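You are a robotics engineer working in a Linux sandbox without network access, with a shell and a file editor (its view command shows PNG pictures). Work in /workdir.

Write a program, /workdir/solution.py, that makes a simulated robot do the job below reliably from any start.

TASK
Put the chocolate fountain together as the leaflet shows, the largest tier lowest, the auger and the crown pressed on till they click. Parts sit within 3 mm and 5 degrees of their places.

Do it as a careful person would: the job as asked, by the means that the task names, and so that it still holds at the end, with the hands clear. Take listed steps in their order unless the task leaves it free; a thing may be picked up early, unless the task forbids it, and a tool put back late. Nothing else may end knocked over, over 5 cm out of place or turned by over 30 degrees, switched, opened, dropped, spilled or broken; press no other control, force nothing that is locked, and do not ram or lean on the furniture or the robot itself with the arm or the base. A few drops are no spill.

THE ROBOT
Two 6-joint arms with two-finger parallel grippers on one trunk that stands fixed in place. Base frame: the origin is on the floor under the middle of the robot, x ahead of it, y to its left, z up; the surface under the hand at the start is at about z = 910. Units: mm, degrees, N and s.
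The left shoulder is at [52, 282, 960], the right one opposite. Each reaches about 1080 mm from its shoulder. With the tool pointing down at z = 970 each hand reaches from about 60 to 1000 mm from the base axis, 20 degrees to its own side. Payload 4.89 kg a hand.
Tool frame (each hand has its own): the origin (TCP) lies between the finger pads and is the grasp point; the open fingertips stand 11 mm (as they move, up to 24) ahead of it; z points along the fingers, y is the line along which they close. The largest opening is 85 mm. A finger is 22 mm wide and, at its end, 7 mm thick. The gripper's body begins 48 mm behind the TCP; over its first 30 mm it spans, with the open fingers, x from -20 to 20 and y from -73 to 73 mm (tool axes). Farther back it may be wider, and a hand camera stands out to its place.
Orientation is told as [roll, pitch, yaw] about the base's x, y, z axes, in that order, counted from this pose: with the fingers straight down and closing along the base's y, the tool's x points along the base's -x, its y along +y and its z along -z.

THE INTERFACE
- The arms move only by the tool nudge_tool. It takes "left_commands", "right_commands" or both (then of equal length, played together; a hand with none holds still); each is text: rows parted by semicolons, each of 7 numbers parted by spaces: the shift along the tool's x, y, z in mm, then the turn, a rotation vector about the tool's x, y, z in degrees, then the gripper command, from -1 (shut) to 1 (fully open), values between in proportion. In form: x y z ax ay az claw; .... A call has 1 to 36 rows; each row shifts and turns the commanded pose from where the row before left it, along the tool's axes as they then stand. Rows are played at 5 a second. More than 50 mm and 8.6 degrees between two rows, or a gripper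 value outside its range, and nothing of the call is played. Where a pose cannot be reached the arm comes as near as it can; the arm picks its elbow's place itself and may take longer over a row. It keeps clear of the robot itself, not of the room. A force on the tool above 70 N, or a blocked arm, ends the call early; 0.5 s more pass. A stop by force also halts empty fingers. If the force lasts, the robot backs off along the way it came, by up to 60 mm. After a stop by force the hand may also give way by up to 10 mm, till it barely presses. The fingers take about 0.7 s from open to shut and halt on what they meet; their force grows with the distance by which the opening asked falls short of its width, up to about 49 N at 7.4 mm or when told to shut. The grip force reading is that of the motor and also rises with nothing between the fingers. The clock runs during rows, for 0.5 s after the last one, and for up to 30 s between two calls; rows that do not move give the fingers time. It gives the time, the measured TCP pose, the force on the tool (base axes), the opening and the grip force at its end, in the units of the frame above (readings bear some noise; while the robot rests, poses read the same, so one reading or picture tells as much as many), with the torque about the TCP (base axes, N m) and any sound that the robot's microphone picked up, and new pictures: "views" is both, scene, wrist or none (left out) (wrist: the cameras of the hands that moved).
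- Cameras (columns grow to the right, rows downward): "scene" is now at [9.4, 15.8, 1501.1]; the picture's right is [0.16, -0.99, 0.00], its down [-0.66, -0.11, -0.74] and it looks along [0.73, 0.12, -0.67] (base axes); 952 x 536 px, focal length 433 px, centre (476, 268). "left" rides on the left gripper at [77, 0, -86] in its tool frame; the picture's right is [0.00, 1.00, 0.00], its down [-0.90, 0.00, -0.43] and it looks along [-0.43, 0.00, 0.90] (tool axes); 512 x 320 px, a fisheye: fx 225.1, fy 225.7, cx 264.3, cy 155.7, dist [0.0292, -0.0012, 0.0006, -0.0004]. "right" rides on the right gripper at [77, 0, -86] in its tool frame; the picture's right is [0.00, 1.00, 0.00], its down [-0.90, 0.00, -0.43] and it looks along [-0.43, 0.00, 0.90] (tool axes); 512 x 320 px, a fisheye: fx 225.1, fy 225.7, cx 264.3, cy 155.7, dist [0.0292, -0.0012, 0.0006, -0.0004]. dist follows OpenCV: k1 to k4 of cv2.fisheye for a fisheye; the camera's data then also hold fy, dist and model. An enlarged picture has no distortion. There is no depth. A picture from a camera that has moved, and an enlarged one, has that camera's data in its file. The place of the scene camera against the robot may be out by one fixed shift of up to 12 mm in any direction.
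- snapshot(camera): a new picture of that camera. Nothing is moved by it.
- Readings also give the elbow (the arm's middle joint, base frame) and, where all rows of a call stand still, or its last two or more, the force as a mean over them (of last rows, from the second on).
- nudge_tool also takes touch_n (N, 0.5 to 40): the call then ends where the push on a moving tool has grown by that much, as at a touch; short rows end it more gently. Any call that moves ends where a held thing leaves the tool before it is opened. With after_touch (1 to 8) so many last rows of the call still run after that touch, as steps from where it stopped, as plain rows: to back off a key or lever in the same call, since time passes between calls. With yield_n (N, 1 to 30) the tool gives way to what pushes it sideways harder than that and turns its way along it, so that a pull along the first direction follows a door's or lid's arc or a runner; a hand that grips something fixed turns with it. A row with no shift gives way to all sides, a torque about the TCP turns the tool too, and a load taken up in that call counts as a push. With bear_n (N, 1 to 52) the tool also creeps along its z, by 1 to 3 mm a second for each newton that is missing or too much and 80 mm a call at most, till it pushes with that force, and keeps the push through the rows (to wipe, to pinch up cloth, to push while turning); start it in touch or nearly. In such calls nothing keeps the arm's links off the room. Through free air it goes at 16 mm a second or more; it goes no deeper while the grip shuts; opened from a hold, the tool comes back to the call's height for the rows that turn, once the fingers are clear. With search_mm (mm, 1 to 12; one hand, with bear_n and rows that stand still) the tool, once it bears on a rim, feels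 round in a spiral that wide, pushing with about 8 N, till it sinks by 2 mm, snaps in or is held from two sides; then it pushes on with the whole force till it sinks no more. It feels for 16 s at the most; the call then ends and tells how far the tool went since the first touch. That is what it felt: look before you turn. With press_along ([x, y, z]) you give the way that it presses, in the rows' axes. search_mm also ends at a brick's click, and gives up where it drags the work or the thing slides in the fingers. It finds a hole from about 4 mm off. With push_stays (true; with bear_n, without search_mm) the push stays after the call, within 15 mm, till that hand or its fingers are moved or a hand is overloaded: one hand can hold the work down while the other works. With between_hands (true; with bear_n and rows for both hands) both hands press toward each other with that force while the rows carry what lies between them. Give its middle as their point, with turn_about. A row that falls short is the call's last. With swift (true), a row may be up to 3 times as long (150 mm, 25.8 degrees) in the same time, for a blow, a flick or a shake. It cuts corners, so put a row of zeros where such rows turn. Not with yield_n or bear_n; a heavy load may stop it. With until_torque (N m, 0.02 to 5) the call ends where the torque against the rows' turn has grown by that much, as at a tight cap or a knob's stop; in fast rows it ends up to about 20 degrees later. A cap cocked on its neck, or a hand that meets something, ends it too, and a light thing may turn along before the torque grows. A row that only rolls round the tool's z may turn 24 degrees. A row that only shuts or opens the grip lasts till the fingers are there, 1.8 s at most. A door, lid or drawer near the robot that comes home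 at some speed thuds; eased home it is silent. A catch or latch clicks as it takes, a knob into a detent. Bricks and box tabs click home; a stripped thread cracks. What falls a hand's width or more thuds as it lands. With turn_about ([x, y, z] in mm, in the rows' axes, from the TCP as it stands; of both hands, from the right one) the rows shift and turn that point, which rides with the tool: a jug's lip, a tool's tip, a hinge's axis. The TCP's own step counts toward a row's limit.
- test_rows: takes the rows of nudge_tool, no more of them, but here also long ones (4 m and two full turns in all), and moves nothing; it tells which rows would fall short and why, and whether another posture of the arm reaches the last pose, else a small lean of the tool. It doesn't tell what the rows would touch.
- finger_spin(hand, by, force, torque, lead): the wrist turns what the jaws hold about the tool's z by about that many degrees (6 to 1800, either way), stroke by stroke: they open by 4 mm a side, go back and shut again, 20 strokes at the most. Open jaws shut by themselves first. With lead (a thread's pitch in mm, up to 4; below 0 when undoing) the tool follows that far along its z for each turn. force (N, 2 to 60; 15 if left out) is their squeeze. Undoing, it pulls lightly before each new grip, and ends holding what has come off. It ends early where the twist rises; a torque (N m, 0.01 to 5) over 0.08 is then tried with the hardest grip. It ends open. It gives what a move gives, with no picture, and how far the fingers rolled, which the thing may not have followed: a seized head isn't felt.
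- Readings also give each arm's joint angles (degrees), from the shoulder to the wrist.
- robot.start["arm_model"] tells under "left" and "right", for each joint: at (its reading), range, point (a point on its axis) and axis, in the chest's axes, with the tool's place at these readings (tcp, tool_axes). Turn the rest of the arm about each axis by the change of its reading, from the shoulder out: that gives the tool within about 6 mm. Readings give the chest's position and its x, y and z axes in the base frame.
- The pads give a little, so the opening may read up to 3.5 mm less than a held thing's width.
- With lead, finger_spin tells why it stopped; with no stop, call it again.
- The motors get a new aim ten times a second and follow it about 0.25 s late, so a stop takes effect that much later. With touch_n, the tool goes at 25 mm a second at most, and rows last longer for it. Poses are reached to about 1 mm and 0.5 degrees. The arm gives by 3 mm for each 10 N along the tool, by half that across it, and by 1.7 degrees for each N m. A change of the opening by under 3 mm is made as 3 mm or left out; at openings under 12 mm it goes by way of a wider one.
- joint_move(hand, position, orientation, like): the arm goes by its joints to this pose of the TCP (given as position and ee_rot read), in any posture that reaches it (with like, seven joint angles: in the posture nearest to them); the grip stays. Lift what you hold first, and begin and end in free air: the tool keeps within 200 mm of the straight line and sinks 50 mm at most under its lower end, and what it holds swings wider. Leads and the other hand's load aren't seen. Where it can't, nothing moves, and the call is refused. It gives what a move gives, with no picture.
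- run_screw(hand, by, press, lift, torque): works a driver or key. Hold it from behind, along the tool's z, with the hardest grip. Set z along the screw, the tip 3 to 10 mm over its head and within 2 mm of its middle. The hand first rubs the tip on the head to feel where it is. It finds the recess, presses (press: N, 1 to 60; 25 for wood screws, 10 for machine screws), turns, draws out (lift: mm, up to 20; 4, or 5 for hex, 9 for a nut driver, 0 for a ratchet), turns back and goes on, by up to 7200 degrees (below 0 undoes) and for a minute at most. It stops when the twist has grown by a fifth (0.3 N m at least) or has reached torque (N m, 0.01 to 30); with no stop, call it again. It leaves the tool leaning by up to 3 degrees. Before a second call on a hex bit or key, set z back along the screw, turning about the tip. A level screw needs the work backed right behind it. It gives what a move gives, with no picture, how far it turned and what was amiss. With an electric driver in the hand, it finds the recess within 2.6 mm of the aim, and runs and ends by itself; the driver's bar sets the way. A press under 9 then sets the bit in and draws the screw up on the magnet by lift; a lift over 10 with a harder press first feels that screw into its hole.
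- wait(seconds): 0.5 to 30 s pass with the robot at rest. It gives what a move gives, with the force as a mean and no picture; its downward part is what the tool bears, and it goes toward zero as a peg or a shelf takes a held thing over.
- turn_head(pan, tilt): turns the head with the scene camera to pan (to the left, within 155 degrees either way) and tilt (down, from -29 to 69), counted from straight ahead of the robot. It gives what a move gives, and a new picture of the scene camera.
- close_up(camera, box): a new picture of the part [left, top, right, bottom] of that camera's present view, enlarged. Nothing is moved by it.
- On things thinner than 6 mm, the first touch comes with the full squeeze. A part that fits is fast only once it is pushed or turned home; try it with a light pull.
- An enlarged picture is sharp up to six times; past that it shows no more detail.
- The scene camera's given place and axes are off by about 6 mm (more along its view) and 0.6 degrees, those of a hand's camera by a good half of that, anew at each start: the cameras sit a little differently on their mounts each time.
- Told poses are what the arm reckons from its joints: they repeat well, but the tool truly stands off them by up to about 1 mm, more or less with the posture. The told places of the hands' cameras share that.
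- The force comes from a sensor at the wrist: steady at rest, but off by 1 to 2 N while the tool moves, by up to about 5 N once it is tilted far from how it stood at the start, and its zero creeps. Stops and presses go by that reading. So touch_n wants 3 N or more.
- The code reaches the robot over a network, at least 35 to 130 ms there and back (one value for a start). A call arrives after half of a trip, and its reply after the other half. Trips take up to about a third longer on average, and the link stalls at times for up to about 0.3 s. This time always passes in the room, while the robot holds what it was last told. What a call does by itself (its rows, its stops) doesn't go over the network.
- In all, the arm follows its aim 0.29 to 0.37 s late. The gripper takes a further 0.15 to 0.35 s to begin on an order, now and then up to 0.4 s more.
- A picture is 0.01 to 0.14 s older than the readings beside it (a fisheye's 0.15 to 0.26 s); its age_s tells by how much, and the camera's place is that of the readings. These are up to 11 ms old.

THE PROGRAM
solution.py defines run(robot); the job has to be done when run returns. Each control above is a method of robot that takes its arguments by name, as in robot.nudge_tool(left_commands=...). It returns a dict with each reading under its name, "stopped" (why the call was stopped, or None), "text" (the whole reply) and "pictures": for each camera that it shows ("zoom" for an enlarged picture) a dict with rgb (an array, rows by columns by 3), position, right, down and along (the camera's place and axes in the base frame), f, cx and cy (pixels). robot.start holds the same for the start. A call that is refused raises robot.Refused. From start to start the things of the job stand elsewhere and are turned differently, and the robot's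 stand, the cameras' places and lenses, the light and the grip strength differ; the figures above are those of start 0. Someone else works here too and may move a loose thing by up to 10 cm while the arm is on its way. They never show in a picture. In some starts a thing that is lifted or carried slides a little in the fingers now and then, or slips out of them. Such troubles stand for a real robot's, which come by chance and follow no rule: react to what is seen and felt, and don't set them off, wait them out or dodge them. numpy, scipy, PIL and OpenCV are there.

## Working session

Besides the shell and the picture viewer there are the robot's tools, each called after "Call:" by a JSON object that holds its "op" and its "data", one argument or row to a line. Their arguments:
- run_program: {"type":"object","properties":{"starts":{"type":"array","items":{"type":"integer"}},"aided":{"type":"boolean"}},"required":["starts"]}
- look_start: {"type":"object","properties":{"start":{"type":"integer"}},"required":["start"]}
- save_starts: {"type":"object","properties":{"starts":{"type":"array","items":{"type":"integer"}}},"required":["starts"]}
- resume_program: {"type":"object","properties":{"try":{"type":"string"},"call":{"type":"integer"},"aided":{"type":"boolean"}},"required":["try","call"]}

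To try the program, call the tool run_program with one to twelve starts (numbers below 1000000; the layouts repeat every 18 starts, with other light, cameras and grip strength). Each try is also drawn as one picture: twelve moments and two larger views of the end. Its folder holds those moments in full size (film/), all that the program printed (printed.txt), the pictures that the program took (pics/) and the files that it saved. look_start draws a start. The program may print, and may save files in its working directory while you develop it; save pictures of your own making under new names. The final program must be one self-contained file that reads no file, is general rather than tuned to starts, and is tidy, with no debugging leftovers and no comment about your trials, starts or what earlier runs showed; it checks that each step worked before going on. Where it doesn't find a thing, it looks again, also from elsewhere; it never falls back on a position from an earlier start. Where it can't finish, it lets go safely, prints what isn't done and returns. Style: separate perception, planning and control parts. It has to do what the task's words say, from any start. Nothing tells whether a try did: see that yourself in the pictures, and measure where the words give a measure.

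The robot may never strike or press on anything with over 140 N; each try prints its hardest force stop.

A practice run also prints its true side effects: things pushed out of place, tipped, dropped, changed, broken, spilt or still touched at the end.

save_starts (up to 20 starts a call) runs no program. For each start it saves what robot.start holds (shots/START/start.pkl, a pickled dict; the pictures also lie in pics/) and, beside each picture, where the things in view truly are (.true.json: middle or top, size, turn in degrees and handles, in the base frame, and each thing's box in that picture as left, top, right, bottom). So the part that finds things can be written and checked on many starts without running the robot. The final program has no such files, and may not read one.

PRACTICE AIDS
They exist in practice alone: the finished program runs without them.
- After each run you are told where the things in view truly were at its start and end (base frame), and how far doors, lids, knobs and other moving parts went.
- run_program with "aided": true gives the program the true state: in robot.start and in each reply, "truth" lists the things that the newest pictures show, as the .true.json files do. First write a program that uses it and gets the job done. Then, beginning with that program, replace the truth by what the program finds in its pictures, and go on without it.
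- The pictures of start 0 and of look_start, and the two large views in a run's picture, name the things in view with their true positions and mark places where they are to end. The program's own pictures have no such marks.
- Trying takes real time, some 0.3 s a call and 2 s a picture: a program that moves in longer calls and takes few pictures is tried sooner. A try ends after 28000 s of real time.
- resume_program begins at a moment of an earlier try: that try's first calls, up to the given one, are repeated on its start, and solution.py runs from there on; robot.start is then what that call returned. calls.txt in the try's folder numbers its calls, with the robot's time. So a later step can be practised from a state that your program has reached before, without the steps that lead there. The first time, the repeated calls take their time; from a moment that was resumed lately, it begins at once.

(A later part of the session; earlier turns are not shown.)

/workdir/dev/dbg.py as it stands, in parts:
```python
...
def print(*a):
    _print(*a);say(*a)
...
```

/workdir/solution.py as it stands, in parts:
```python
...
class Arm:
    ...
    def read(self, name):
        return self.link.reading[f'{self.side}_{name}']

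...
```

```bash
cd /workdir && sed -n 1000,1470p solution.py
```

```text
@dataclass(frozen=True)
class Band:
    """A round stretch of a part for the pads: its width, the lowest height that they may
    reach, and the angles between the fingers and the part's axis that suit it, best first."""
    width: float
    low: float
    leans: tuple


@dataclass(frozen=True)
class Press:
    """How a tight part is pressed home: first in the grip, with a force that the grip can bear,
    then with the shut fingertips on the face that lies at a height over the part's foot."""
    in_grip: float
    face: float
    clicks: bool


@dataclass(frozen=True)
class Step:
    """One step of the leaflet. Heights are those of the part's foot over the counter:
    `entry` where it first meets the fountain, `seat` where it is home. `band` is the grip for
    putting it on, `turning_bands` are further grips for turning it upright first."""
    part: Shape
    mate: Shape
    entry: float
    seat: float
    band: Band
    press: Press = None
    turning_bands: tuple = ()

    @property
    def stop(self):
        """The greatest height at which the part may come to rest when it is lowered gently."""
        return self.seat + (7.5 if self.press else 5.0)


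STEPS = (
    Step(BOWL, BASE, 100, 70, Band(24.2, 5.2, (0, 10))),
    Step(AUGER, BOWL, 100, 88, Band(22.4, 116, (0, 20, 35, 45)), Press(48, 174, True),
         turning_bands=(Band(22.4, 60, (90, 110, 125, 135)),)),
    Step(TOWER, AUGER, 262, 74, Band(30.4, 145, (0, 20, 35, 45)),
         turning_bands=(Band(43.8, 25, (90, 110)), Band(43.8, 2, (90, 110, 125)), Band(30.4, 145, (90,)))),
    Step(LARGE_TIER, TOWER, 262, 130.3, Band(46.8, 19, (48,))),
    Step(MEDIUM_TIER, TOWER, 262, 165.7, Band(42.4, 19, (48,))),
    Step(SMALL_TIER, TOWER, 262, 200.4, Band(38.0, 19, (0, 25, 45))),
    Step(GUIDE, TOWER, 262, 247, Band(30.0, 4, (0, 20, 45)), Press(0, 18, False),
         turning_bands=(Band(30.0, 1, (0, 25, 45, 55, 90)), Band(30.0, -16, (135,)), Band(30.0, -7, (180,)))),
    Step(CROWN, SMALL_TIER, 265, 242, Band(54.0, 16, (0, 20, 35)), Press(20, 26.3, True),
         turning_bands=(Band(54.0, 22, (45, 55, 80)), Band(37.2, 0, (80, 100)), Band(37.2, -8, (135, 180)))),
)
HOVER_GAP = 10.0
FINGER_PLAY = 16.0
PLAIN_GRIP = [(0, 0, FINGER_PLAY)]
SHALLOW_GRIPS = [(aside, 0, FINGER_PLAY) for aside in (0, 4, 7)]
ALL_GRIPS = list(itertools.product((0, 4, 7), (0, -12, 12, -19, 19, -26, 26), (FINGER_PLAY, 9)))
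MAX_LEAN = 62.0
STAND_OFF = 70.0
LIFT = 35.0


def hand_axes(yaw=0.0, lean=0.0):
    """Tool axes with the fingers leaning from straight down toward the heading `yaw`."""
    return turn([0, 0, yaw]) @ turn([0, -lean, 0]) @ FINGERS_DOWN


def grip_on(band, yaw, lean, aside=0.0):
    """The tool's pose in a part's frame, with the part's axis across the ends of the pads."""
    axes, angle = hand_axes(yaw, lean), np.radians(lean)
    height = band.low + PAD_HALF_WIDTH * (abs(np.cos(angle)) + abs(np.sin(angle)))
    pads = turn([0, 0, yaw]) @ [-aside * np.sign(lean), 0.0, height]
    return Pose(axes, pads - (fingertip_reach(band.width) - PAD_HALF_WIDTH) * axes[:, 2])


def backed(pose, distance):
    return pose.moved(-distance * pose.axis)


def viewing_pose(target, distance, yaw=0.0, slant=15.0):
    """Tool pose whose camera sees the target, clear of the fingers, `slant` off the vertical."""
    axes = hand_axes(yaw, slant - 15.0)
    sight = hand_axes(yaw, slant)[:, 2]
    return Pose(axes, np.asarray(target, float) - distance * sight - axes @ CAMERA_ON_TOOL)


def parked_pose(side):
    return Pose(hand_axes(), np.array([430.0, 470.0 * SIDE_SIGN[side], 1290.0]))


def calibration_poses(side):
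    target = np.array([660.0, 230.0 * SIDE_SIGN[side], COUNTER_Z])
    looks = (0, 40), (-65, 12), (0, 5), (65, 12), (-25 * SIDE_SIGN[side], 35)
    return target, [viewing_pose(target, 420.0, yaw, slant) for yaw, slant in looks]


def way_between(side, start, end):
    """The straight way as a function of its share, turning the wrist the way round that it can.

    Also returns the way's length and its turn.
    """
    tip = rotvec_of(swing(start.axis, end.axis))
    roll = rotvec_of((turn(tip) @ start.R).T @ end.R)[2]
    roll += 360 * round((Posture(side, end).roll - Posture(side, start).roll - roll) / 360)

    def pose_at(share):
        return Pose(turn(tip * share) @ start.R @ turn([0, 0, roll * share]), start.p + (end.p - start.p) * share)

    return pose_at, np.linalg.norm(end.p - start.p), np.hypot(np.linalg.norm(tip), roll)


def between(side, start, end, step):
    """Poses along the straight way, at most `step` mm apart, easing in and out if it is long."""
    pose_at, length, angle = way_between(side, start, end)
    rows = max(length / step, angle / min(8.0, step / 4 + 1))
    speeds = np.ones(max(int(np.ceil(rows)), 1))
    if step > 8 and rows > 1:
        speeds = np.concatenate([[0.35, 0.7], speeds[2:], [0.7, 0.35]])
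    return [pose_at(share) for share in np.cumsum(speeds) / speeds.sum()]


# =============================================================================
# Planning: room to move
# =============================================================================

@dataclass(frozen=True)
class Load:
    """A part in a hand, with its pose in the tool's frame and its width between the pads."""
    part: Shape
    in_hand: Pose
    width: float


@dataclass(frozen=True, eq=False)
class Pick:
    """A planned grip, the opening with which the hand comes, and where the tool is to put the
    part down (None: on the fountain)."""
    side: str
    band: Band
    tool: Pose
    opening: float
    put_down: Pose = None


class World:
    """What is known of the counter: the poses of the board, the scale, the vessels behind the board
    and each part, which parts are in place, and at which tool poses a grip has failed."""

    studs = (rod('peg', 12, 20), [70.0, -30.0, 0.0]), (rod('socket', 14, 14), [70.0, 60.0, 0.0])
    clutter_top = COUNTER_Z + 125.0

    def __init__(self, board, scale, vessels, parts):
        self.board, self.scale, self.vessels, self.parts, self.seated = board, scale, vessels, parts, [BASE]
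        self.failed_grips = []
        base = parts[BASE].p
        leaflet = itertools.product(np.arange(-110, 110, 12), (-105, -140, -200), np.arange(0, 275, 12))
        self.fixtures = [stud.skin + board(place) for stud, place in self.studs] + [base + list(leaflet)]
        self.fixtures += [pose(shape.skin) for shape, pose in vessels.items()]

    def on_axis(self, height):
        """The upright pose on the fountain's axis at a height over the counter."""
        return Pose.along([*self.parts[BASE].p[:2], COUNTER_Z + height])

    def off_axis(self, point):
        return float(np.linalg.norm((point - self.parts[BASE].p)[:2]))

    def is_on_fountain(self, step, pose, highest):
        """Whether a pose is upright on the fountain's axis, between the step's seat and a height."""
        return self.off_axis(pose.p) < 4 and pose.tilt < 5 and step.seat - 4 < pose.p[2] - COUNTER_Z < highest

    def move_fountain(self, shift):
        for part in self.seated:
            self.parts[part] = self.parts[part].moved(shift * [1, 1, 0])

    def seat(self, step):
        pose = self.parts[step.part]
        self.parts[step.part] = correction(pose, self.on_axis(step.seat)) @ pose
        self.seated.append(step.part)

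    def stands_on_board(self, pose):
        return pose.tilt < 1.5 and self.floor(pose.p, -3.0) == BOARD_Z and abs(pose.p[2] - BOARD_Z) < 13

    def floor(self, points, margin=0.0):
        over = [np.all(np.abs(slab.inverse()(points)[..., :2]) < half + margin, axis=-1)
                for slab, half in ((self.board, BOARD_HALF), (self.scale, SCALE_HALF + 2))]
        return np.select(over, [BOARD_Z, SCALE_Z], COUNTER_Z)

    def intrusion(self, points):
        """How deep points lie in the space behind the board, where other things stand."""
        behind = self.board.inverse()(points)[:, 0] - BOARD_HALF[0] - 25
        return np.maximum(np.minimum(behind, self.clutter_top - points[:, 2]), 0)

    def harm_of_fall(self, points):
        """How bad it would be to lose a part at these points: high up, over the fountain or off the board."""
        local = self.board.inverse()(points)
        over_fountain = np.linalg.norm((points - self.parts[BASE].p)[..., :2], axis=-1) < 150
        return np.clip((local[..., 2] - 50) / 25, 0, 6) + 6 * over_fountain + np.clip(np.abs(local[..., 0]) - 55, 0, 60) / 8

    def cloud(self, without=()):
        skins = [pose(part.skin) for part, pose in self.parts.items() if part not in without]
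        return np.vstack(skins + self.fixtures)


def clearance(side, tool, hand, cloud, load=None):
    """How near the arm, its hand and its load come to a cloud of points, up to 40 mm."""
    local = tool.inverse()(cloud)
    near = local[np.all((local > [-95, -120, -285]) & (local < [140, 120, 65]), axis=1)]
    gaps = [40.0, Posture(side, tool).distance(cloud[::7]).min(), hand.distance(near).min(initial=40.0)]
    if load:
        local = load.in_hand.inverse()(local)
        near = local[np.linalg.norm(local - load.part.height / 2 * UP, axis=1) < load.part.bulk_radius + 40]
        gaps.append(load.part.distance(near).min(initial=40.0))
    return min(gaps)


def strain(side, tool):
    """A cost for how awkwardly the arm stands; infinite if it cannot stand so."""
    posture = Posture(side, tool)
    lean = angle_between(tool.axis, -UP)
    if not posture.possible or lean > MAX_LEAN or posture.joints[3:, 2].min() < COUNTER_Z + 100:
        return np.inf
    return max(posture.stretch - 750, 350 - posture.stretch, 0) / 25 + (posture.roll / 110) ** 2 + (lean / 60) ** 2


def crowding(gap):
    return np.inf if gap < 4 else (max(22 - gap, 0) / 8) ** 2


def cheapest(options, further_cost):
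    """Of (cost, option) pairs, the one that costs least with its further cost added; (inf, None) if none will do."""
    best, least = None, np.inf
    for cost, option in sorted(options, key=lambda pair: pair[0]):
        if cost >= least:
            break
        cost += further_cost(option)
        if cost < least:
            best, least = option, cost
    return least, best


def waypoints(side, start, goal):
    """Poses beside and above the straight way, of which a route can be made."""
    straight = way_between(side, start, goal)[0]
    low, high = sorted((start.p[2], goal.p[2]))
    heights = np.concatenate([np.linspace(low, high, int((high - low) / 60) + 2), high + np.array([30, 70, 120, 180])])
    stations = [(share, share) for share in (0, 0.25, 0.5, 0.65, 0.8, 1)] + [(0, 0.5), (0, 1), (1, 0)]
    asides = (0, 0), (-55, 0), (-115, 0), (55, 0), (-25, 55), (-25, -55)
    return [Pose(straight(turned).R, np.array([*(straight(share).p[:2] + aside), height]))
            for share, turned in stations for aside in asides for height in heights]


def leg_costs(world, poses, load):
    """What it costs to go from each pose to each other: length and turn, and for a load the harm of a fall."""
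    places = np.array([load.part.middle(pose @ load.in_hand) if load else pose.p for pose in poses])
    axes = np.array([pose.R.ravel() for pose in poses])
    costs = cdist(places, places) + 50 * cdist(axes, axes)
    if load:
        lowest = np.array([load.part.depth_below_middle((pose @ load.in_hand).axis) for pose in poses])
        places = places - lowest[:, None] * UP
        shares = np.linspace(0.1, 0.9, 5)[:, None, None, None]
        costs *= 1 + world.harm_of_fall(places * shares + places[:, None] * (1 - shares)).mean(0)
    return costs + 40


def plan_route(world, side, start, goal, opening, load=None):
    """The corners of the cheapest way found that keeps clear of everything, or None."""
    hand, cloud = Hand(opening), world.cloud(without=[load and load.part])
    poses = [start, goal] + waypoints(side, start, goal)

    def gaps(tool):
        """The room to all that is known, to the counter, and to the space where other things may stand."""
        if not Posture(side, tool).possible:
            return np.full(3, -np.inf)
        points = tool(hand.corners)
        if load:
            points = np.vstack([points, (tool @ load.in_hand)(load.part.skin[::9])])
        headroom, intrusion = (points[:, 2] - world.floor(points, 10.0)).min(), world.intrusion(points).max()
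        return np.array([clearance(side, tool, hand, cloud, load), headroom, -0.3 * intrusion if intrusion else 40.0])

    @functools.cache
    def gaps_at(index):
        return gaps(poses[index])

    @functools.cache
    def free(first, second, margin):
        pose_at, length, angle = way_between(side, poses[first], poses[second])
        shares = np.linspace(0, 1, int(length / 20 + angle / 8) + 3)[1:-1]
        gains = 0.15 * length * shares[:, None] - 2
        needs = np.minimum(margin, np.minimum(gaps_at(first) + gains, gaps_at(second) + gains[::-1]))
        scattered = np.argsort((np.arange(len(shares)) * 0.618 + 0.3) % 1)
        return all((gaps(pose_at(shares[k])) >= needs[k]).all() for k in scattered)

    for margin in (22.0, 8.0):
        costs = leg_costs(world, poses, load)
        for _ in range(700):
            before = dijkstra(costs, indices=0, return_predecessors=True)[1]
            if before[1] < 0:
                break
            route = [1]
            while route[0] != 0:
                route.insert(0, before[route[0]])
            tight = [index for index in route[1:-1] if gaps_at(index).min() < margin + 2]
            costs[tight] = 0
            blocked = None if tight else next((leg for leg in zip(route, route[1:]) if not free(*leg, margin)), None)
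            if blocked:
                costs[blocked] = 0
            elif not tight:
                return [poses[index] for index in route[1:]]
    return None


# =============================================================================
# Planning: grips
# =============================================================================

def grips_at(world, part, pose, side, bands, variants=PLAIN_GRIP):
    """The grips on a part that an arm can reach above the part's support, as (cost, Pick).

    Each variant says how far the pads stay short of the part's axis, how far the hand is rolled
    about that axis, and how much wider than the part it opens.
    """
    frame = Pose.along(pose.p, pose.axis)
    heading = np.degrees(np.arctan2(pose.axis[1], pose.axis[0])) if pose.tilt > 3 else 0.0
    yaws = heading + np.arange(0, 360, 180 if 40 < pose.tilt < 140 else 15)
    lowest, options = part.bottom(pose), []
    for (order, band), (aside, roll, play) in itertools.product(enumerate(bands), variants):
        corners = np.vstack([Hand(band.width).corners, Hand(band.width + play).corners])
        for (rank, size), yaw in itertools.product(enumerate(band.leans), yaws):
            for lean in {size, -size}:
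                tool = frame @ grip_on(band, yaw + roll, lean, aside)
                points = tool(corners)
                headroom = points[:, 2] - np.maximum(world.floor(points, 2.0), lowest)
                if headroom.min() < 2.0:
                    continue
                cost = strain(side, tool) + 0.5 * strain(side, backed(tool, STAND_OFF)) + 0.8 * rank + 0.3 * order
                cost += crowding(headroom[corners[:, 2] < -60].min()) / 3 + world.intrusion(points).mean() / 6
                cost += aside / 6 + 3 * abs(tool.R[2, 1]) + abs(roll) / 20 + (FINGER_PLAY - play) / 4
                cost += 3 * sum(same_pose(tool, failed, 6, 5) for failed in world.failed_grips)
                options.append((cost, Pick(side, band, tool, band.width + play)))
    return options


def grip_crowding(cloud, pick):
    hand = Hand(pick.opening)
    stations = (0, hand), (STAND_OFF / 2, hand), (STAND_OFF, hand), (STAND_OFF, Hand(MAX_OPENING))
    return crowding(min(clearance(pick.side, backed(pick.tool, back), hand, cloud) for back, hand in stations))


def poses_over(target, in_hand):
    """Tool poses that bring a part held so to the target, turned every way about the target's axis."""
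    return [target @ Pose(turn([0, 0, yaw]), np.zeros(3)) @ in_hand.inverse() for yaw in range(0, 360, 15)]


def plan_insertion(world, step, in_hand):
    """(cost, pose) of the right tool holding the part just over its entry into the fountain."""
    drop = (step.entry + HOVER_GAP - step.seat) * UP
    cloud, hand = world.cloud(without=[BASE] + [s.part for s in STEPS[:STEPS.index(step) + 1]]), Hand(step.band.width)
    options = [(strain('right', tool) + strain('right', tool.moved(-drop)) + 3 * abs(tool.R[1, 0]), tool)
               for tool in poses_over(world.on_axis(step.entry + HOVER_GAP), in_hand)]
    return cheapest(options, lambda tool: crowding(clearance('right', tool.moved(-drop), hand, cloud)))


def plan_direct_pick(world, step, pose):
    """(cost, Pick) of the grip with which the right hand takes the part from a pose straight to the fountain."""
    cloud = world.cloud(without=[step.part])

    def further_cost(pick):
        cost = grip_crowding(cloud, pick)
        return cost + plan_insertion(world, step, pick.tool.inverse() @ pose)[0] / 4 if cost < np.inf else cost

    return cheapest(grips_at(world, step.part, pose, 'right', [step.band]), further_cost)


def free_places(world, part, tilt):
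    """(cost, pose) for the places on the board where the part could be put down at a tilt."""
    cloud, places = world.cloud(without=[part]), []
    for x, y, heading in itertools.product((-40, 0, 40), range(-215, 41, 50), range(0, 360, 30) if tilt else [0]):
        rotation = turn([0, 0, heading]) @ turn([0, tilt, 0])
        pose = resting(part, rotation, world.board([x, y, 0]), BOARD_Z)
        to_edge = (BOARD_HALF - np.abs(world.board.inverse()([pose.p, part.middle(pose)])[:, :2])).min()
        near = cloud[np.linalg.norm(cloud - part.middle(pose), axis=1) < part.bulk_radius + 35]
        places.append((crowding(min(part.distance(pose.inverse()(near)).min(initial=35), to_edge - 8) - 10), pose))
    return [(cost, pose) for cost, pose in places if cost < np.inf]


def plan_put_down(world, side, load, places, drop=3.0):
    """(cost, pose) of the tool that lays the load on one of the places, given as (cost, pose).

    Where the hand would meet the board first, it may let go from up to `drop` higher.
    """
    cloud, hand = world.cloud(without=[load.part]), Hand(min(load.width + FINGER_PLAY, MAX_OPENING))
    options = []
    for cost, place in places:
        for tool in poses_over(place, load.in_hand):
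            rise = max(BOARD_Z + 1 - tool(hand.corners)[:, 2].min(), 0)
            if abs(tool.R[2, 1]) < 0.14 and rise <= drop:
                tool = tool.moved(rise * UP)
                options.append((cost + rise + strain(side, tool) + 0.5 * strain(side, backed(tool, STAND_OFF)), tool))
    return cheapest(options, lambda tool: crowding(clearance(side, tool, hand, cloud)))


def plan_set_aside(world, side, load, tilt):
    """The tool's pose for getting rid of a load that is now held at a tilt, or None."""
    part = load.part
    for drop, rest in itertools.product((3.0, 25.0), (0, part.lying_tilt or 0, tilt)):
        tool = plan_put_down(world, side, load, free_places(world, part, rest), drop)[1]
        if tool:
            return tool
    return None


def onward_cost(world, step, pose):
    """What it costs to go on with the part from a pose: to the fountain, or to standing it upright."""
    cost = plan_direct_pick(world, step, pose)[0]
    if cost < np.inf or pose.tilt < 1:
        return cost
    cloud = world.cloud(without=[step.part])
    picks = [(cost, pick) for side in SIDE_SIGN
             for cost, pick in grips_at(world, step.part, pose, side, (step.band, *step.turning_bands), SHALLOW_GRIPS)
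             if angle_between(pick.tool.axis, -pose.axis) < MAX_LEAN]
    return 10 + cheapest(picks, lambda pick: grip_crowding(cloud, pick))[0]


def plan_pick(world, step):
    """The grip that brings the part on best: straight to the fountain if that can be done, else to a place
    on the board from where it can go on, else to any free place there. None if there is no such grip."""
    part, pose = step.part, world.parts[step.part]
    direct = plan_direct_pick(world, step, pose)[1]
    if direct:
        return direct
    cloud, bands = world.cloud(without=[part]), (step.band, *step.turning_bands)
    variants = ALL_GRIPS if 40 < pose.tilt < 140 else PLAIN_GRIP
    picks = [(cost + grip_crowding(cloud, pick), pick) for side in SIDE_SIGN
             for cost, pick in grips_at(world, part, pose, side, bands, variants) if cost < np.inf]
    for tilt, onward in ((0, True), (part.lying_tilt, True), (part.lying_tilt, False), (round(pose.tilt / 90) * 90, False)):
        places = free_places(world, part, tilt) if tilt is not None else []
        if onward:
            places = [(cost + onward_cost(world, step, place), place) for cost, place in places]
        places = sorted((pair for pair in places if pair[0] < np.inf), key=lambda pair: pair[0])[:30]

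        @functools.cache
        def put_down(pick):
            return plan_put_down(world, pick.side, Load(part, pick.tool.inverse() @ pose, pick.band.width), places)

        pick = cheapest(picks, lambda pick: put_down(pick)[0])[1]
        if pick:
            return replace(pick, put_down=put_down(pick)[1])
    return None


def plan_fingertip_press(world, height):
    """The right tool's pose with its shut fingertips on the fountain's axis at a height, or None."""
    cloud, hand, tips = world.cloud(without=[s.part for s in STEPS]), Hand(0), world.on_axis(height).p
    poses = [backed(Pose(hand_axes(yaw, lean), tips), fingertip_reach(0))
             for yaw in range(0, 360, 15) for lean in (0, 12)]
    options = [(strain('right', pose) + angle_between(pose.axis, -UP), pose) for pose in poses]
    return cheapest(options, lambda pose: crowding(clearance('right', pose, hand, cloud)))[1]


def plan_view(world, side, target, looks):
    """(cost, pose) of the tool for a look at the target, of looks (distance, yaw, slant) given best first."""
    cloud, hand = world.cloud(), Hand(MAX_OPENING)
    poses = [viewing_pose(target, *look) for look in looks]
    options = [(strain(side, pose) / 4 + rank / 4, pose) for rank, pose in enumerate(poses)
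               if not world.intrusion(pose(hand.corners)).any()]
    return cheapest(options, lambda pose: crowding(clearance(side, pose, hand, cloud) - 15))


# =============================================================================
# Control
# =============================================================================
```

```bash
cd /workdir && sed -n 1470,1850p solution.py
```

```text
# =============================================================================

class Mishap(Exception):
    """Something went wrong that a fresh look and another try may mend."""


class Slip(Mishap):
    """The held part has left the fingers."""


class Link:
    """Passes calls to the robot, keeps the newest readings and counts the clicks that it hears."""

    def __init__(self, robot):
        self.robot = robot
        self.reading = robot.start
        self.clicks = 0

    def call(self, name, **arguments):
        try:
            reply = getattr(self.robot, name)(**arguments)
        except self.robot.Refused as refusal:
            raise Mishap(f'the robot refused {name}: {refusal}') from refusal
        self.clicks += any(sound in str(reply.get('heard')) for sound in ('snap', 'click'))
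        if 'left_position' in reply and 'right_position' in reply:
            self.reading = reply
        return reply


class Arm:
    """One arm with its gripper. Moves are reckoned from the measured pose."""

    give = np.array([0.2, 0.2, 0.42])  # mm for each N, in the tool's axes

    def __init__(self, link, side):
        self.link, self.side = link, side
        self.claw = 1.0
        self.load = None

    def read(self, name):
        return self.link.reading[f'{self.side}_{name}']

    @property
    def pose(self):
        turned = Rotation.from_euler('xyz', self.read('ee_rot'), degrees=True).as_matrix()
        return Pose(turned @ FINGERS_DOWN, np.array(self.read('position'), float))

    @property
    def width(self):
        return float(self.read('width'))

    @property
    def force(self):
        return np.array(self.read('force'), float)

    @property
    def load_pose(self):
        return self.pose @ self.load.in_hand

    def load_seen_at(self, pose):
        self.load = replace(self.load, in_hand=self.pose.inverse() @ pose)

    def play(self, steps, **options):
        """Play steps (shift and turn in the tool's axes); returns the last reply."""
        for first in range(0, len(steps), 36):
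            rows = ';'.join(' '.join(f'{v:.3f}' for v in (*step, self.claw)) for step in steps[first:first + 36])
            reply = self.link.call('nudge_tool', views='none', **{f'{self.side}_commands': rows}, **options)
            if self.load and (self.width < 6 or 'left the tool' in str(reply['stopped'])):
                raise Slip(f'the {self.load.part.name} slipped from the fingers')
            if reply['stopped']:
                break
        return reply

    def follow(self, poses, rest=2, **options):
        steps, here = [], self.pose
        for pose in poses:
            step = here.inverse() @ pose
            steps.append([*step.p, *rotvec_of(step.R)])
            here = pose
        return self.play(steps + [[0.0] * 6] * rest, **options)

    def move(self, target, step=40.0, rest=2, **options):
        return self.follow(between(self.side, self.pose, target, step), rest, **options)

    def shift(self, offset, step=20.0, rest=2, **options):
        return self.move(self.pose.moved(offset), step, rest, **options)

    def travel(self, corners):
        legs = zip([self.pose] + corners, corners)
        return self.follow([pose for a, b in legs for pose in between(self.side, a, b, 40.0)], rest=3)

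    def feel_way(self, offset, step, force=6.0):
        """Shift gently; tells whether the whole way was free."""
        return not self.shift(offset, step, rest=1, touch_n=force)['stopped']

    def press_down(self, force, **options):
        """Press straight down with a force, and ease off again."""
        before = self.force
        self.play([[0.0] * 6] * 12, bear_n=force, press_along=(self.pose.R.T @ -UP).tolist(), **options)
        axes = self.pose.R
        self.shift(axes @ (self.give * (axes.T @ (self.force - before))), 4.0)

    def set_opening(self, width):
        self.claw = float(np.clip(2 * width / MAX_OPENING - 1, -1, 1))
        return self.play([[0.0] * 6] * 2)

    def open_wide(self):
        if self.claw < 1:
            self.set_opening(MAX_OPENING)


class Mover:
    """Moves the arms along ways that keep clear of what is known."""

    def __init__(self, arms, world):
        self.arms, self.world = arms, world

    def go(self, side, goal):
        arm = self.arms[side]
        if same_pose(arm.pose, goal, 2, 1):
            return
        route = plan_route(self.world, side, arm.pose, goal, arm.width, arm.load)
        if not route:
            raise Mishap(f'no free way for the {side} hand')
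        stopped = arm.travel(route)['stopped']
        if stopped or np.linalg.norm(arm.pose.p - goal.p) > 6:
            raise Mishap(f'the {side} hand did not get there ({stopped})')

    def park(self, side):
        self.go(side, parked_pose(side))


class Eyes:
    """Takes enlarged pictures and gives them their calibrated cameras."""

    def __init__(self, link, arms):
        self.link, self.arms = link, arms
        self.whole = {name: View(name, picture) for name, picture in link.reading['pictures'].items()}
        self.on_tool = {side: arm.pose.inverse() @ self.whole[side].told for side, arm in arms.items()}
        self.mounts = dict.fromkeys(self.whole, IDENTITY)

    def turn_head(self, pan, tilt):
        self.whole['scene'] = View('scene', self.link.call('turn_head', pan=pan, tilt=tilt)['pictures']['scene'])

    def pixels_now(self, camera, points):
        view = self.whole[camera]
        told = view.told if camera == 'scene' else self.arms[camera].pose @ self.on_tool[camera]
        view.pose = told @ self.mounts[camera]
        return view.project(points)

    def picture(self, camera, low, high):
        box = [int(round(v)) for v in (*low, *high)]
        return self.link.call('close_up', camera=camera, box=box)['pictures']['zoom']

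    def close_up(self, camera, points, margin=15.0):
        """A view that holds the points with a margin in mm, or None if they are out of sight."""
        size = self.whole[camera].size
        around = np.reshape(points, (-1, 1, 3)) + margin * np.vstack([np.eye(3), -np.eye(3)])
        pixels = np.clip(self.pixels_now(camera, around.reshape(-1, 3)), 0, size)
        low, high = pixels.min(0), pixels.max(0)
        if min(high - low) < 8:
            return None
        half = np.maximum((high - low) / 2, size[1] / 12)
        middle = np.clip((low + high) / 2, half, size - half)
        return View(camera, self.picture(camera, middle - half, middle + half), self.mounts[camera])

    def close_ups(self, cameras, points, margin=15.0):
        return list(filter(None, (self.close_up(camera, points, margin) for camera in cameras)))

    def panorama(self, zoom=3.5):
        """One large view of the counter from the scene camera, joined from enlarged tiles."""
        points = np.array(list(itertools.product((340, 920), (-540, 560), (COUNTER_Z, COUNTER_Z + 190))))
        size = self.whole['scene'].size
        pixels = np.clip(self.pixels_now('scene', points), 0, size)
        low, high, tile = pixels.min(0), pixels.max(0), np.round(size / zoom)
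        counts = np.ceil((high - low) / (tile - 3)).astype(int)
        starts = [np.linspace(low[k], max(high[k] - tile[k], low[k]), counts[k]).round() for k in (0, 1)]
        corners = [np.minimum(corner, size - tile) for corner in itertools.product(*starts)]
        tiles = [self.picture('scene', corner, corner + tile) for corner in corners]
        return View('scene', join_tiles(tiles), self.mounts['scene'])


# =============================================================================
# Looking: keeping the knowledge of the counter true
# =============================================================================

CAMERAS = ('scene', 'left', 'right')
SEARCH_ORDER = (BOWL, AUGER, TOWER, LARGE_TIER, MEDIUM_TIER, SMALL_TIER, CROWN, GUIDE)


def first_survey(eyes, arms):
    """Calibrate the cameras from high above the counter, and find the board and the parts."""
    eyes.turn_head(0, 42)
    for side, arm in arms.items():
        arm.move(parked_pose(side), rest=0)
    views = []
    for side, arm in arms.items():
        target, poses = calibration_poses(side)
        for pose in poses:
            arm.move(pose, rest=3)
            views.append(eyes.close_up(side, target, 200))
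        arm.move(parked_pose(side))
    panorama = eyes.panorama()
    eyes.mounts = calibrate(views + [panorama])
    search = Search([panorama], views)
    board = search.board()
    base = search.standing(BASE, board, 0.0)
    if base.match < SEEN:
        base = Search([view for view in views if view.camera == 'right'], [panorama]).standing(BASE, board, 0.0)
    if base.match < SEEN - 0.08:
        raise Mishap('the base is not found')
    parts = {BASE: base.pose.moved((COUNTER_Z - base.pose.p[2]) * UP)}
    for part in SEARCH_ORDER:
        for pose in search.loose(part, board, parts)[:1]:
            parts[part] = pose
    return World(board, search.scale(board), search.vessels(board), parts)


class Lookout:
    """Measures parts from close by, and finds them again when they are not where they were."""

    def __init__(self, eyes, mover):
        self.eyes, self.mover = eyes, mover
        self.arms, self.world = mover.arms, mover.world
        self.shifts_at_fountain = {camera: np.zeros(3) for camera in CAMERAS}

    def covers(self, part):
        """All that may hide some of a part."""
        hands = [(Hand(arm.width), arm.pose) for arm in self.arms.values()]
        links = [(Posture(side, arm.pose), IDENTITY) for side, arm in self.arms.items()]
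        things = {**self.world.parts, **self.world.vessels}
        return hands + links + [(shape, pose) for shape, pose in things.items() if shape is not part]

    # --- loose parts ----------------------------------------------------------

    def confirm(self, part, guesses, side):
        """Fit a loose part again with a hand's camera close by; tells whether it is there."""
        views = self.eyes.close_ups((side, 'scene'), np.vstack([part.hull(guess) for guess in guesses]))
        covers = self.covers(part)
        fit = fit_resting(part, guesses, views, covers)
        pose, match = fit.pose, fit.match
        if views and self.world.stands_on_board(pose):
            pose = part.slid(pose, BOARD_Z - pose.p[2])
            own = fit_in_view(part, pose, views[0], 0.1, covers)
            if own.match > SEEN:
                sight = part.middle(own.pose) - views[0].pose.p
                pose, match = own.pose.moved(sight / sight[2] * (BOARD_Z - own.pose.p[2])), max(match, own.match - 0.1)
        unmoved = np.linalg.norm(fit.pose.p - guesses[0].p) < 2.5 and angle_between(pose.axis, guesses[0].axis) < 3
        there = match > SEEN + (-0.05 if unmoved else 0.05)
        if there:
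            self.world.parts[part] = pose
        return there

    def inspect(self, part, guess):
        """Bring a hand's camera over a place; tells whether the part lies there."""
        looks = [(distance, yaw, slant) for distance in (210, 270, 340) for slant in (15, 35, 50) for yaw in (0, 40, -40)]
        target = part.middle(guess) + 0.4 * part.height * guess.axis[2] * UP
        plans = {side: plan_view(self.world, side, target, looks) for side in SIDE_SIGN}
        side = min(plans, key=lambda side: plans[side][0] + 2 * (side == 'left'))
        if not plans[side][1]:
            return False
        self.mover.park(other(side))
        self.arms[side].open_wide()
        self.mover.go(side, plans[side][1])
        return self.confirm(part, part.lookalikes(guess), side)

    # --- at the fountain ------------------------------------------------------

    def watch_fountain(self, step):
        """Bring the left hand's camera to the side of the fountain."""
        looks = [(distance, yaw, slant) for slant in (68, 55, 42) for distance in (330, 400) for yaw in (-90, -70, -110)]
        pose = plan_view(self.world, 'left', self.world.on_axis(step.entry + step.part.height / 3).p, looks)[1]
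        if pose:
            self.arms['left'].open_wide()
            self.mover.go('left', pose)

    def fountain_views(self, points, margin=15.0):
        views = self.eyes.close_ups(CAMERAS, points, margin)
        for view in views:
            view.pose = view.pose.moved(self.shifts_at_fountain[view.camera])
        return views

    def see(self, part, guesses):
        """The best fit of a part near some guesses at the fountain, in fresh pictures of all cameras."""
        views = self.fountain_views(np.vstack([part.hull(guess) for guess in guesses]))
        fit = fit_near(part, guesses, views, Doubt(2.5, 2.3, 3.0), self.covers(part))
        return fit

    def held_guesses(self):
        """Where the right hand's load is, or may have slid to."""
        arm = self.arms['right']
        slides = [np.zeros(3)] + [distance * way for distance in (5, 10) for way in (-UP, arm.pose.axis)]
        return [arm.load_pose.moved(slide) for slide in slides]

    def sight_on_fountain(self, step):
        """Measure the held part against the fountain, each camera being set by the mate that it sees."""
        arm, world = self.arms['right'], self.world
        world.parts[step.part] = arm.load_pose
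        mate = world.parts[step.mate]
        around = step.mate.hull(mate)
        around[:, 2] = np.maximum(around[:, 2], around[:, 2].max() - 75)
        views = self.fountain_views(np.vstack([around, step.part.hull(arm.load_pose)]), 10.0)
        fit, shifts = agree_on(step.mate, mate, views, self.covers(step.mate))
        if fit.match < SEEN:
            raise Mishap('the fountain is not where it was')
        for view in views:
            view.pose = view.pose.moved(shifts.get(view.camera, 0))
            self.shifts_at_fountain[view.camera] += shifts.get(view.camera, 0)
        world.move_fountain(fit.pose.p - mate.p)
        held = fit_near(step.part, self.held_guesses(), views, Doubt(2.5, 2.5, 3.0), self.covers(step.part))
        if held.match < SEEN:
            raise Mishap(f'the {step.part.name} is not seen in the hand')
        arm.load_seen_at(held.pose)

    def see_on_fountain(self, step, heights):
        """Look for the part on the fountain's axis at some heights; tells whether it is there."""
        guesses = [pose for height in heights for pose in spun(step.part, self.world.on_axis(height))]
        guesses += [step.part.flipped(pose) for pose in guesses if step.part.tumbles]
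        fit = self.see(step.part, guesses)
        if fit.match > SEEN:
            self.world.parts[step.part] = fit.pose
        return fit.match > SEEN

    # --- after a mishap -------------------------------------------------------

    def refresh(self, search, without):
        """Bring the places of the fountain and of the loose parts but one up to date."""
        world = self.world
        lowest, height = (BOWL, STEPS[0].seat) if BOWL in world.seated else (BASE, 0.0)
        fit = search.standing(lowest, world.board, height)
        foot = fit.pose.p + self.shifts_at_fountain['scene']
        if fit.match > SEEN and world.off_axis(foot) > 4:
            world.move_fountain(foot - world.parts[lowest].p)
        for part in SEARCH_ORDER:
            if part is not without and part not in world.seated:
                old = world.parts.pop(part, None)
                stays = old and fit_part(part, old, search.views, Doubt(1.5, 1.0, 1.0), self.covers(part)).match > SEEN
                for pose in [old] if stays else search.loose(part, world.board, world.parts)[:1]:
                    world.parts[part] = pose

    def views_from_above(self):
        """Views of the counter from both hands' cameras."""
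        views = []
        for side in SIDE_SIGN:
            self.mover.park(other(side))
            target, poses = calibration_poses(side)
            self.mover.go(side, poses[2])
            views.append(self.eyes.close_up(side, target, 260))
            self.mover.park(side)
        return views

    def find_again(self, step):
        """Survey the counter anew, above all for this step's part."""
        world, part = self.world, step.part
        last = world.parts.pop(part, None)
        search = Search([self.eyes.panorama()])
        self.refresh(search, part)
        if last and world.off_axis(last.p) < 100:
            self.watch_fountain(step)
            if self.see_on_fountain(step, np.arange(step.seat, step.entry + 5, 5.0)):
                return
        for thorough in (False, True):
            if thorough:
                search = Search([*self.views_from_above(), self.eyes.panorama()])
            places = search.loose(part, world.board, world.parts)
            for pose in places[:3]:
                world.parts[part] = pose
                if self.inspect(part, pose):
                    return
                del world.parts[part]
        raise Mishap(f'the {part.name} is not found')


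# =============================================================================
# Handling the parts
# =============================================================================

class Handler:
    """Takes parts, puts them down and puts them on the fountain, checking each move as it goes."""

    def __init__(self, mover, lookout):
```

```bash
cd /workdir && sed -n 1850,2100p solution.py
```

```text
    def __init__(self, mover, lookout):
        self.mover, self.lookout = mover, lookout
        self.arms, self.world = mover.arms, mover.world

    def approach(self, step):
        """Bring a hand before the part and measure it there. Returns the grip to take."""
        part = step.part
        for _ in range(3):
            pick, planned = plan_pick(self.world, step), self.world.parts[part]
            if not pick:
                raise Mishap(f'no grip found for the {part.name}')
            self.mover.park(other(pick.side))
            self.arms[pick.side].open_wide()
            self.mover.go(pick.side, backed(pick.tool, STAND_OFF))
            if not self.lookout.confirm(part, part.lookalikes(planned) if part.tumbles else [planned], pick.side):
                break
            found = self.world.parts[part]
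            if np.linalg.norm(found.p - planned.p) < 5 and angle_between(found.axis, planned.axis) < 4:
                return replace(pick, tool=correction(planned, found) @ pick.tool)
        raise Mishap(f'the {part.name} is not where it was')

    def take(self, step, pick):
        arm, part, pose = self.arms[pick.side], step.part, self.world.parts[step.part]
        arm.set_opening(pick.opening)
        arm.move(backed(pick.tool, 45), 20.0, rest=1)
        for back, pace in ((10, 5.0), (0, 2.5)):
            if not arm.feel_way(backed(pick.tool, back).p - arm.pose.p, pace):
                self.world.failed_grips.append(pick.tool)
                raise Mishap(f'the fingers met something on the way to the {part.name}')
        arm.set_opening(0)
        if not -4.0 < arm.width - pick.band.width < 2.0:
            arm.set_opening(pick.opening)
            raise Mishap(f'the grip on the {part.name} is not as planned')
        arm.load = Load(part, arm.pose.inverse() @ pose, pick.band.width)
        threaded = self.world.off_axis(part.middle(pose)) < 30
        lift = max(COUNTER_Z + step.entry + 2 * HOVER_GAP - part.bottom(pose), 5.0) if threaded else LIFT
        closing = arm.pose.R[:, 1]
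        way = unit(UP - closing[2] * closing) if pose.tilt > 40 else UP
        if arm.shift(lift * way, 8.0, rest=1)['stopped']:
            raise Mishap(f'the {part.name} did not come up')

    def let_go(self, side):
        arm = self.arms[side]
        load, self.world.parts[arm.load.part], arm.load = arm.load, arm.load_pose, None
        arm.set_opening(load.width + FINGER_PLAY)
        arm.move(backed(arm.pose, STAND_OFF), 15.0)

    def put_down(self, side, tool):
        arm = self.arms[side]
        self.mover.go(side, tool.moved(30 * UP))
        if arm.feel_way(-20 * UP, 4.0):
            arm.feel_way(-16 * UP, 1.2, force=4.0)
        self.let_go(side)

    def fetch(self, step):
        """Get the part into the right hand, turning it on the board first where that is needed."""
        part, pose = step.part, self.world.parts.get(step.part)
        plain = pose and pose.tilt < 5 and (self.world.floor(pose.p) == BOARD_Z or self.world.off_axis(pose.p) < 30)
        if not plain and not (pose and self.lookout.inspect(part, pose)):
            raise Mishap(f'the {part.name} is not where it seemed to be')
        for _ in range(5):
            pick = self.approach(step)
            self.take(step, pick)
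            if not pick.put_down:
                return
            self.put_down(pick.side, pick.put_down)
        raise Mishap(f'the {part.name} could not be turned upright')

    def line_up(self, step):
        """Bring the held part just over the fountain, on its axis."""
        arm = self.arms['right']
        hover = plan_insertion(self.world, step, arm.load.in_hand)[1]
        if not hover:
            raise Mishap(f'the {step.part.name} cannot be brought over the fountain')
        self.mover.go('right', hover.moved(15 * UP))
        self.lookout.watch_fountain(step)
        for _ in range(4):
            self.lookout.sight_on_fountain(step)
            held, wanted = arm.load_pose, self.world.on_axis(step.entry + HOVER_GAP)
            arm.move(correction(held, wanted) @ arm.pose, 6.0, rest=3)
            if self.world.off_axis(held.p) < 3 and held.tilt < 1.2:
                return
        raise Mishap(f'the {step.part.name} could not be lined up')

    def descend(self, step):
        """Lower the held part along the fountain's axis till it touches; returns its height."""
        arm = self.arms['right']
        for height, pace in ((step.entry - 22, 2.0), (step.seat + 18, 4.0), (step.seat - 4, 1.5)):
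            goal = self.world.on_axis(max(height, step.seat - 4)).p
            if arm.load_pose.p[2] > goal[2] + 1:
                free = arm.feel_way(goal - arm.load_pose.p, pace)
                if not free:
                    break
        return arm.load_pose.p[2] - COUNTER_Z

    def insert(self, step):
        """Lower the held part to its seat. Where it stops short, see whether it has slid, else feel for the way on."""
        arm, world = self.arms['right'], self.world
        for _ in range(6):
            if self.descend(step) < step.stop:
                return
            expected = arm.load_pose
            fit = self.lookout.see(step.part, self.lookout.held_guesses())
            if fit.match < SEEN:
                break
            arm.load_seen_at(fit.pose)
            if world.is_on_fountain(step, fit.pose, step.stop):
                return
            if np.linalg.norm(fit.pose.p - expected.p) > 2.5 or fit.pose.tilt > 2:
                arm.move(correction(fit.pose, world.on_axis(fit.pose.p[2] - COUNTER_Z + 3)) @ arm.pose, 3.0)
            else:
                arm.press_down(10, search_mm=3)
        raise Mishap(f'the {step.part.name} does not go on')

    def press_with_fingertips(self, step):
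        arm, face = self.arms['right'], self.world.parts[step.part].at(step.press.face)
        tool = plan_fingertip_press(self.world, face[2] - COUNTER_Z)
        if not tool:
            raise Mishap(f'the {step.part.name} cannot be reached for pressing')
        self.mover.go('right', tool.moved(40 * UP))
        arm.set_opening(0)
        if arm.feel_way(tool.p + 8 * UP - arm.pose.p, 5.0) and arm.feel_way(-14 * UP, 1.5):
            raise Mishap(f'the fingertips did not meet the {step.part.name}')
        if arm.pose.p[2] > tool.p[2] + 4:
            raise Mishap(f'the {step.part.name} stands higher than it looks')
        arm.press_down(50)
        arm.shift(30 * UP, rest=1)
        arm.set_opening(MAX_OPENING)
        arm.shift(30 * UP)

    def empty_hand(self, side, step):
        """Set down what a hand still holds, and draw it back from whatever it may be near."""
        arm, world = self.arms[side], self.world
        if not arm.load:
            if np.linalg.norm(arm.pose.p - parked_pose(side).p) > 10:
                arm.move(backed(arm.pose, 40), 15.0)
            return
        part, held = arm.load.part, arm.load_pose
        threaded = world.off_axis(held.p) < 10 and held.p[2] - COUNTER_Z < step.entry - 7
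        if not threaded and arm.width > 6:
            arm.shift(15 * UP, 8.0)
            self.mover.park(other(side))
            tool = plan_set_aside(world, side, arm.load, held.tilt)
            if tool:
                return self.put_down(side, tool)
            arm.feel_way((BOARD_Z - part.middle(held)[2] - 20) * UP, 4.0)
        self.let_go(side)

    def clear_hands(self, step):
        for side in SIDE_SIGN:
            try:
                self.empty_hand(side, step)
            except Slip:
                self.let_go(side)
        for side in SIDE_SIGN:
            self.mover.park(side)


# =============================================================================
# The job
# =============================================================================

ATTEMPTS = 8


class Job:
    """Does the leaflet's steps, and begins a step anew where something goes wrong."""

    def __init__(self, link, arms, eyes, world):
        self.link, self.arms, self.world = link, arms, world
        mover = Mover(arms, world)
        self.lookout = Lookout(eyes, mover)
        self.handler = Handler(mover, self.lookout)
        self.clicks_before = 0

    def put_on(self, step):
        self.handler.fetch(step)
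        self.handler.line_up(step)
        self.clicks_before = self.link.clicks
        self.handler.insert(step)
        if step.press and step.press.in_grip:
            self.arms['right'].press_down(step.press.in_grip)
        self.handler.let_go('right')

    def is_home(self, step, pressed):
        """Whether the part was seen at its seat, and a tight one has clicked or was pressed."""
        pose = self.world.parts[step.part]
        if not step.press:
            return self.world.is_on_fountain(step, pose, step.stop)
        fast = self.link.clicks > self.clicks_before if step.press.clicks else pressed
        return fast and self.world.is_on_fountain(step, pose, step.seat + 2.8)

    def finish(self, step):
        """See that the part is in its place, and press it home if it is a tight one."""
        world = self.world
        self.lookout.watch_fountain(step)
        for presses in range(3):
            heights = {round(step.seat), round(world.parts[step.part].p[2] - COUNTER_Z)}
            if not self.lookout.see_on_fountain(step, heights):
                break
            if self.is_home(step, presses > 0):
                return world.seat(step)
            if not (step.press and presses < 2 and world.is_on_fountain(step, world.parts[step.part], step.entry - 2)):
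                break
            self.handler.press_with_fingertips(step)
        raise Mishap(f'the {step.part.name} is not home')

    def complete(self, step):
        for attempt in range(ATTEMPTS):
            try:
                if attempt:
                    self.handler.clear_hands(step)
                    self.lookout.find_again(step)
                pose = self.world.parts.get(step.part)
                if not (pose and self.world.is_on_fountain(step, pose, step.entry - 2 if step.press else step.stop)):
                    self.put_on(step)
                return self.finish(step)
            except Mishap as mishap:
                print(f'{step.part.name}, attempt {attempt + 1}: {mishap}')
                if isinstance(mishap, Slip):
                    self.handler.let_go(next(side for side, arm in self.arms.items() if arm.load))
        raise Mishap(f'the {step.part.name} could not be put on')

    def assemble(self):
        try:
            for step in STEPS:
                self.complete(step)
            print('The fountain is put together.')
        except Mishap as mishap:
            missing = ', '.join(step.part.name for step in STEPS if step.part not in self.world.seated)
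            print(f'Not done: {mishap}. Not in place: {missing}.')
        try:
            self.handler.clear_hands(step)
        except Mishap as mishap:
            print(f'The hands could not be parked: {mishap}.')


def run(robot):
    link = Link(robot)
    arms = {side: Arm(link, side) for side in SIDE_SIGN}
    eyes = Eyes(link, arms)
    try:
        world = first_survey(eyes, arms)
    except Mishap as mishap:
        print(f'Nothing is done: {mishap}.')
        return
    Job(link, arms, eyes, world).assemble()
```

```bash
cd /workdir && awk 'length > 120 {print FILENAME": "FNR": "length}' src/*.py; grep -n '#dev' src/*.py; python3 -m pyflakes solution.py 2>&1 | head; python3 - <<'E'
import re,ast
s=open('solution.py').read()
t=ast.parse(s)
names=set()
for n in ast.walk(t):
    if isinstance(n,(ast.FunctionDef,ast.ClassDef)): names.add(n.name)
    if isinstance(n,ast.Name) and isinstance(n.ctx,ast.Store): names.add(n.id)
    if isinstance(n,ast.Attribute) and isinstance(n.ctx,ast.Store): names.add(n.attr)
    if isinstance(n,ast.arg): names.add(n.arg)
for n in sorted(names):
    if len(re.findall(r'\b'+n+r'\b',s))<2: print('once',n)
E
```

```text
src/10_shapes.py: 161: 124
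src/10_shapes.py: 196: 123
src/10_shapes.py: 218: 122
src/10_shapes.py: 224: 122
src/10_shapes.py: 232: 122
src/10_shapes.py: 234: 122
src/30_fit.py: 18: 121
src/30_fit.py: 134: 153
src/30_fit.py: 154: 124
src/30_fit.py: 155: 121
src/30_fit.py: 201: 122
src/35_find.py: 190: 122
src/40_plan.py: 202: 124
src/40_plan.py: 440: 124
src/60_look.py: 36: 140
src/60_look.py: 80: 122
src/60_look.py: 95: 121
src/30_fit.py:26:    by_view: tuple = ()  #dev
src/30_fit.py:134:    return Fit(pose, float(match), tuple(agreement(np.zeros(len(m[0])), *m[1:4]).max(-1) @ m[4] / (m[4].sum() + 20) if m else 0 for m in measured))  #dev
src/30_fit.py:177:    say('   own', *[f'{view.camera} {fit.pose.p - rough.pose.p} {fit.match:.2f}' for view, fit in own])  #dev
src/35_find.py:191:            say('vessel', vessel.name, body.pose.p, body.match, turned.match)  #dev
src/50_control.py:105:        say('pressed', self.pose.p, self.force, self.link.reading.get('heard'), self.link.reading['stopped'])  #dev
src/50_control.py:107:        say('eased', self.pose.p, self.force)  #dev
src/60_look.py:36:    say('survey', base.match, board.p, *[f'{part.name} {part.middle(pose).round()} t{pose.tilt:.0f}' for part, pose in parts.items()])  #dev
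src/60_look.py:62:        note('confirm', part, guesses[0], fit, views)  #dev
src/60_look.py:67:            say('own', own.pose.p, own.match)  #dev
src/60_look.py:71:                say('  ->', pose.p)  #dev
src/60_look.py:111:        note('see', part, guesses[0], fit, views)  #dev
src/60_look.py:129:        note('mate', step.mate, mate, fit, views)  #dev
src/60_look.py:135:        say('shifts', *self.shifts_at_fountain.values())  #dev
src/60_look.py:138:        note('held', step.part, arm.load_pose, held, views)  #dev
src/60_look.py:150:            say('on fountain', fit.pose.p - self.world.on_axis(step.seat).p)  #dev
src/60_look.py:161:        say('fountain', foot - world.parts[lowest].p, fit.match)  #dev
src/60_look.py:170:                    say('moved', part.name, part.middle(pose).round(), pose.tilt) if not stays else 0  #dev
src/60_look.py:197:            say('places', [part.middle(pose).round() for pose in places])  #dev
src/70_job.py:40:        say('gripped', pick.side, arm.width, arm.read('grasp_force'), arm.force, arm.pose.p - pick.tool.p)  #dev
src/70_job.py:63:        say('put down', arm.load_pose.p, arm.force)  #dev
src/70_job.py:92:            say('corrected', wanted.p - held.p, held.tilt, 'left', wanted.p - arm.load_pose.p, arm.load_pose.tilt)  #dev
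src/70_job.py:104:                say('lower', height, free, arm.load_pose.p - self.world.on_axis(0).p, arm.force)  #dev
src/70_job.py:137:        say('touched', arm.pose.p - tool.p)  #dev
src/70_job.py:241:                say('==', step.part.name)  #dev
src/70_job.py:262:    _JOB[0] = (link, arms, world)  #dev
python3.13: No module named pyflakes
once __call__
once __matmul__
```

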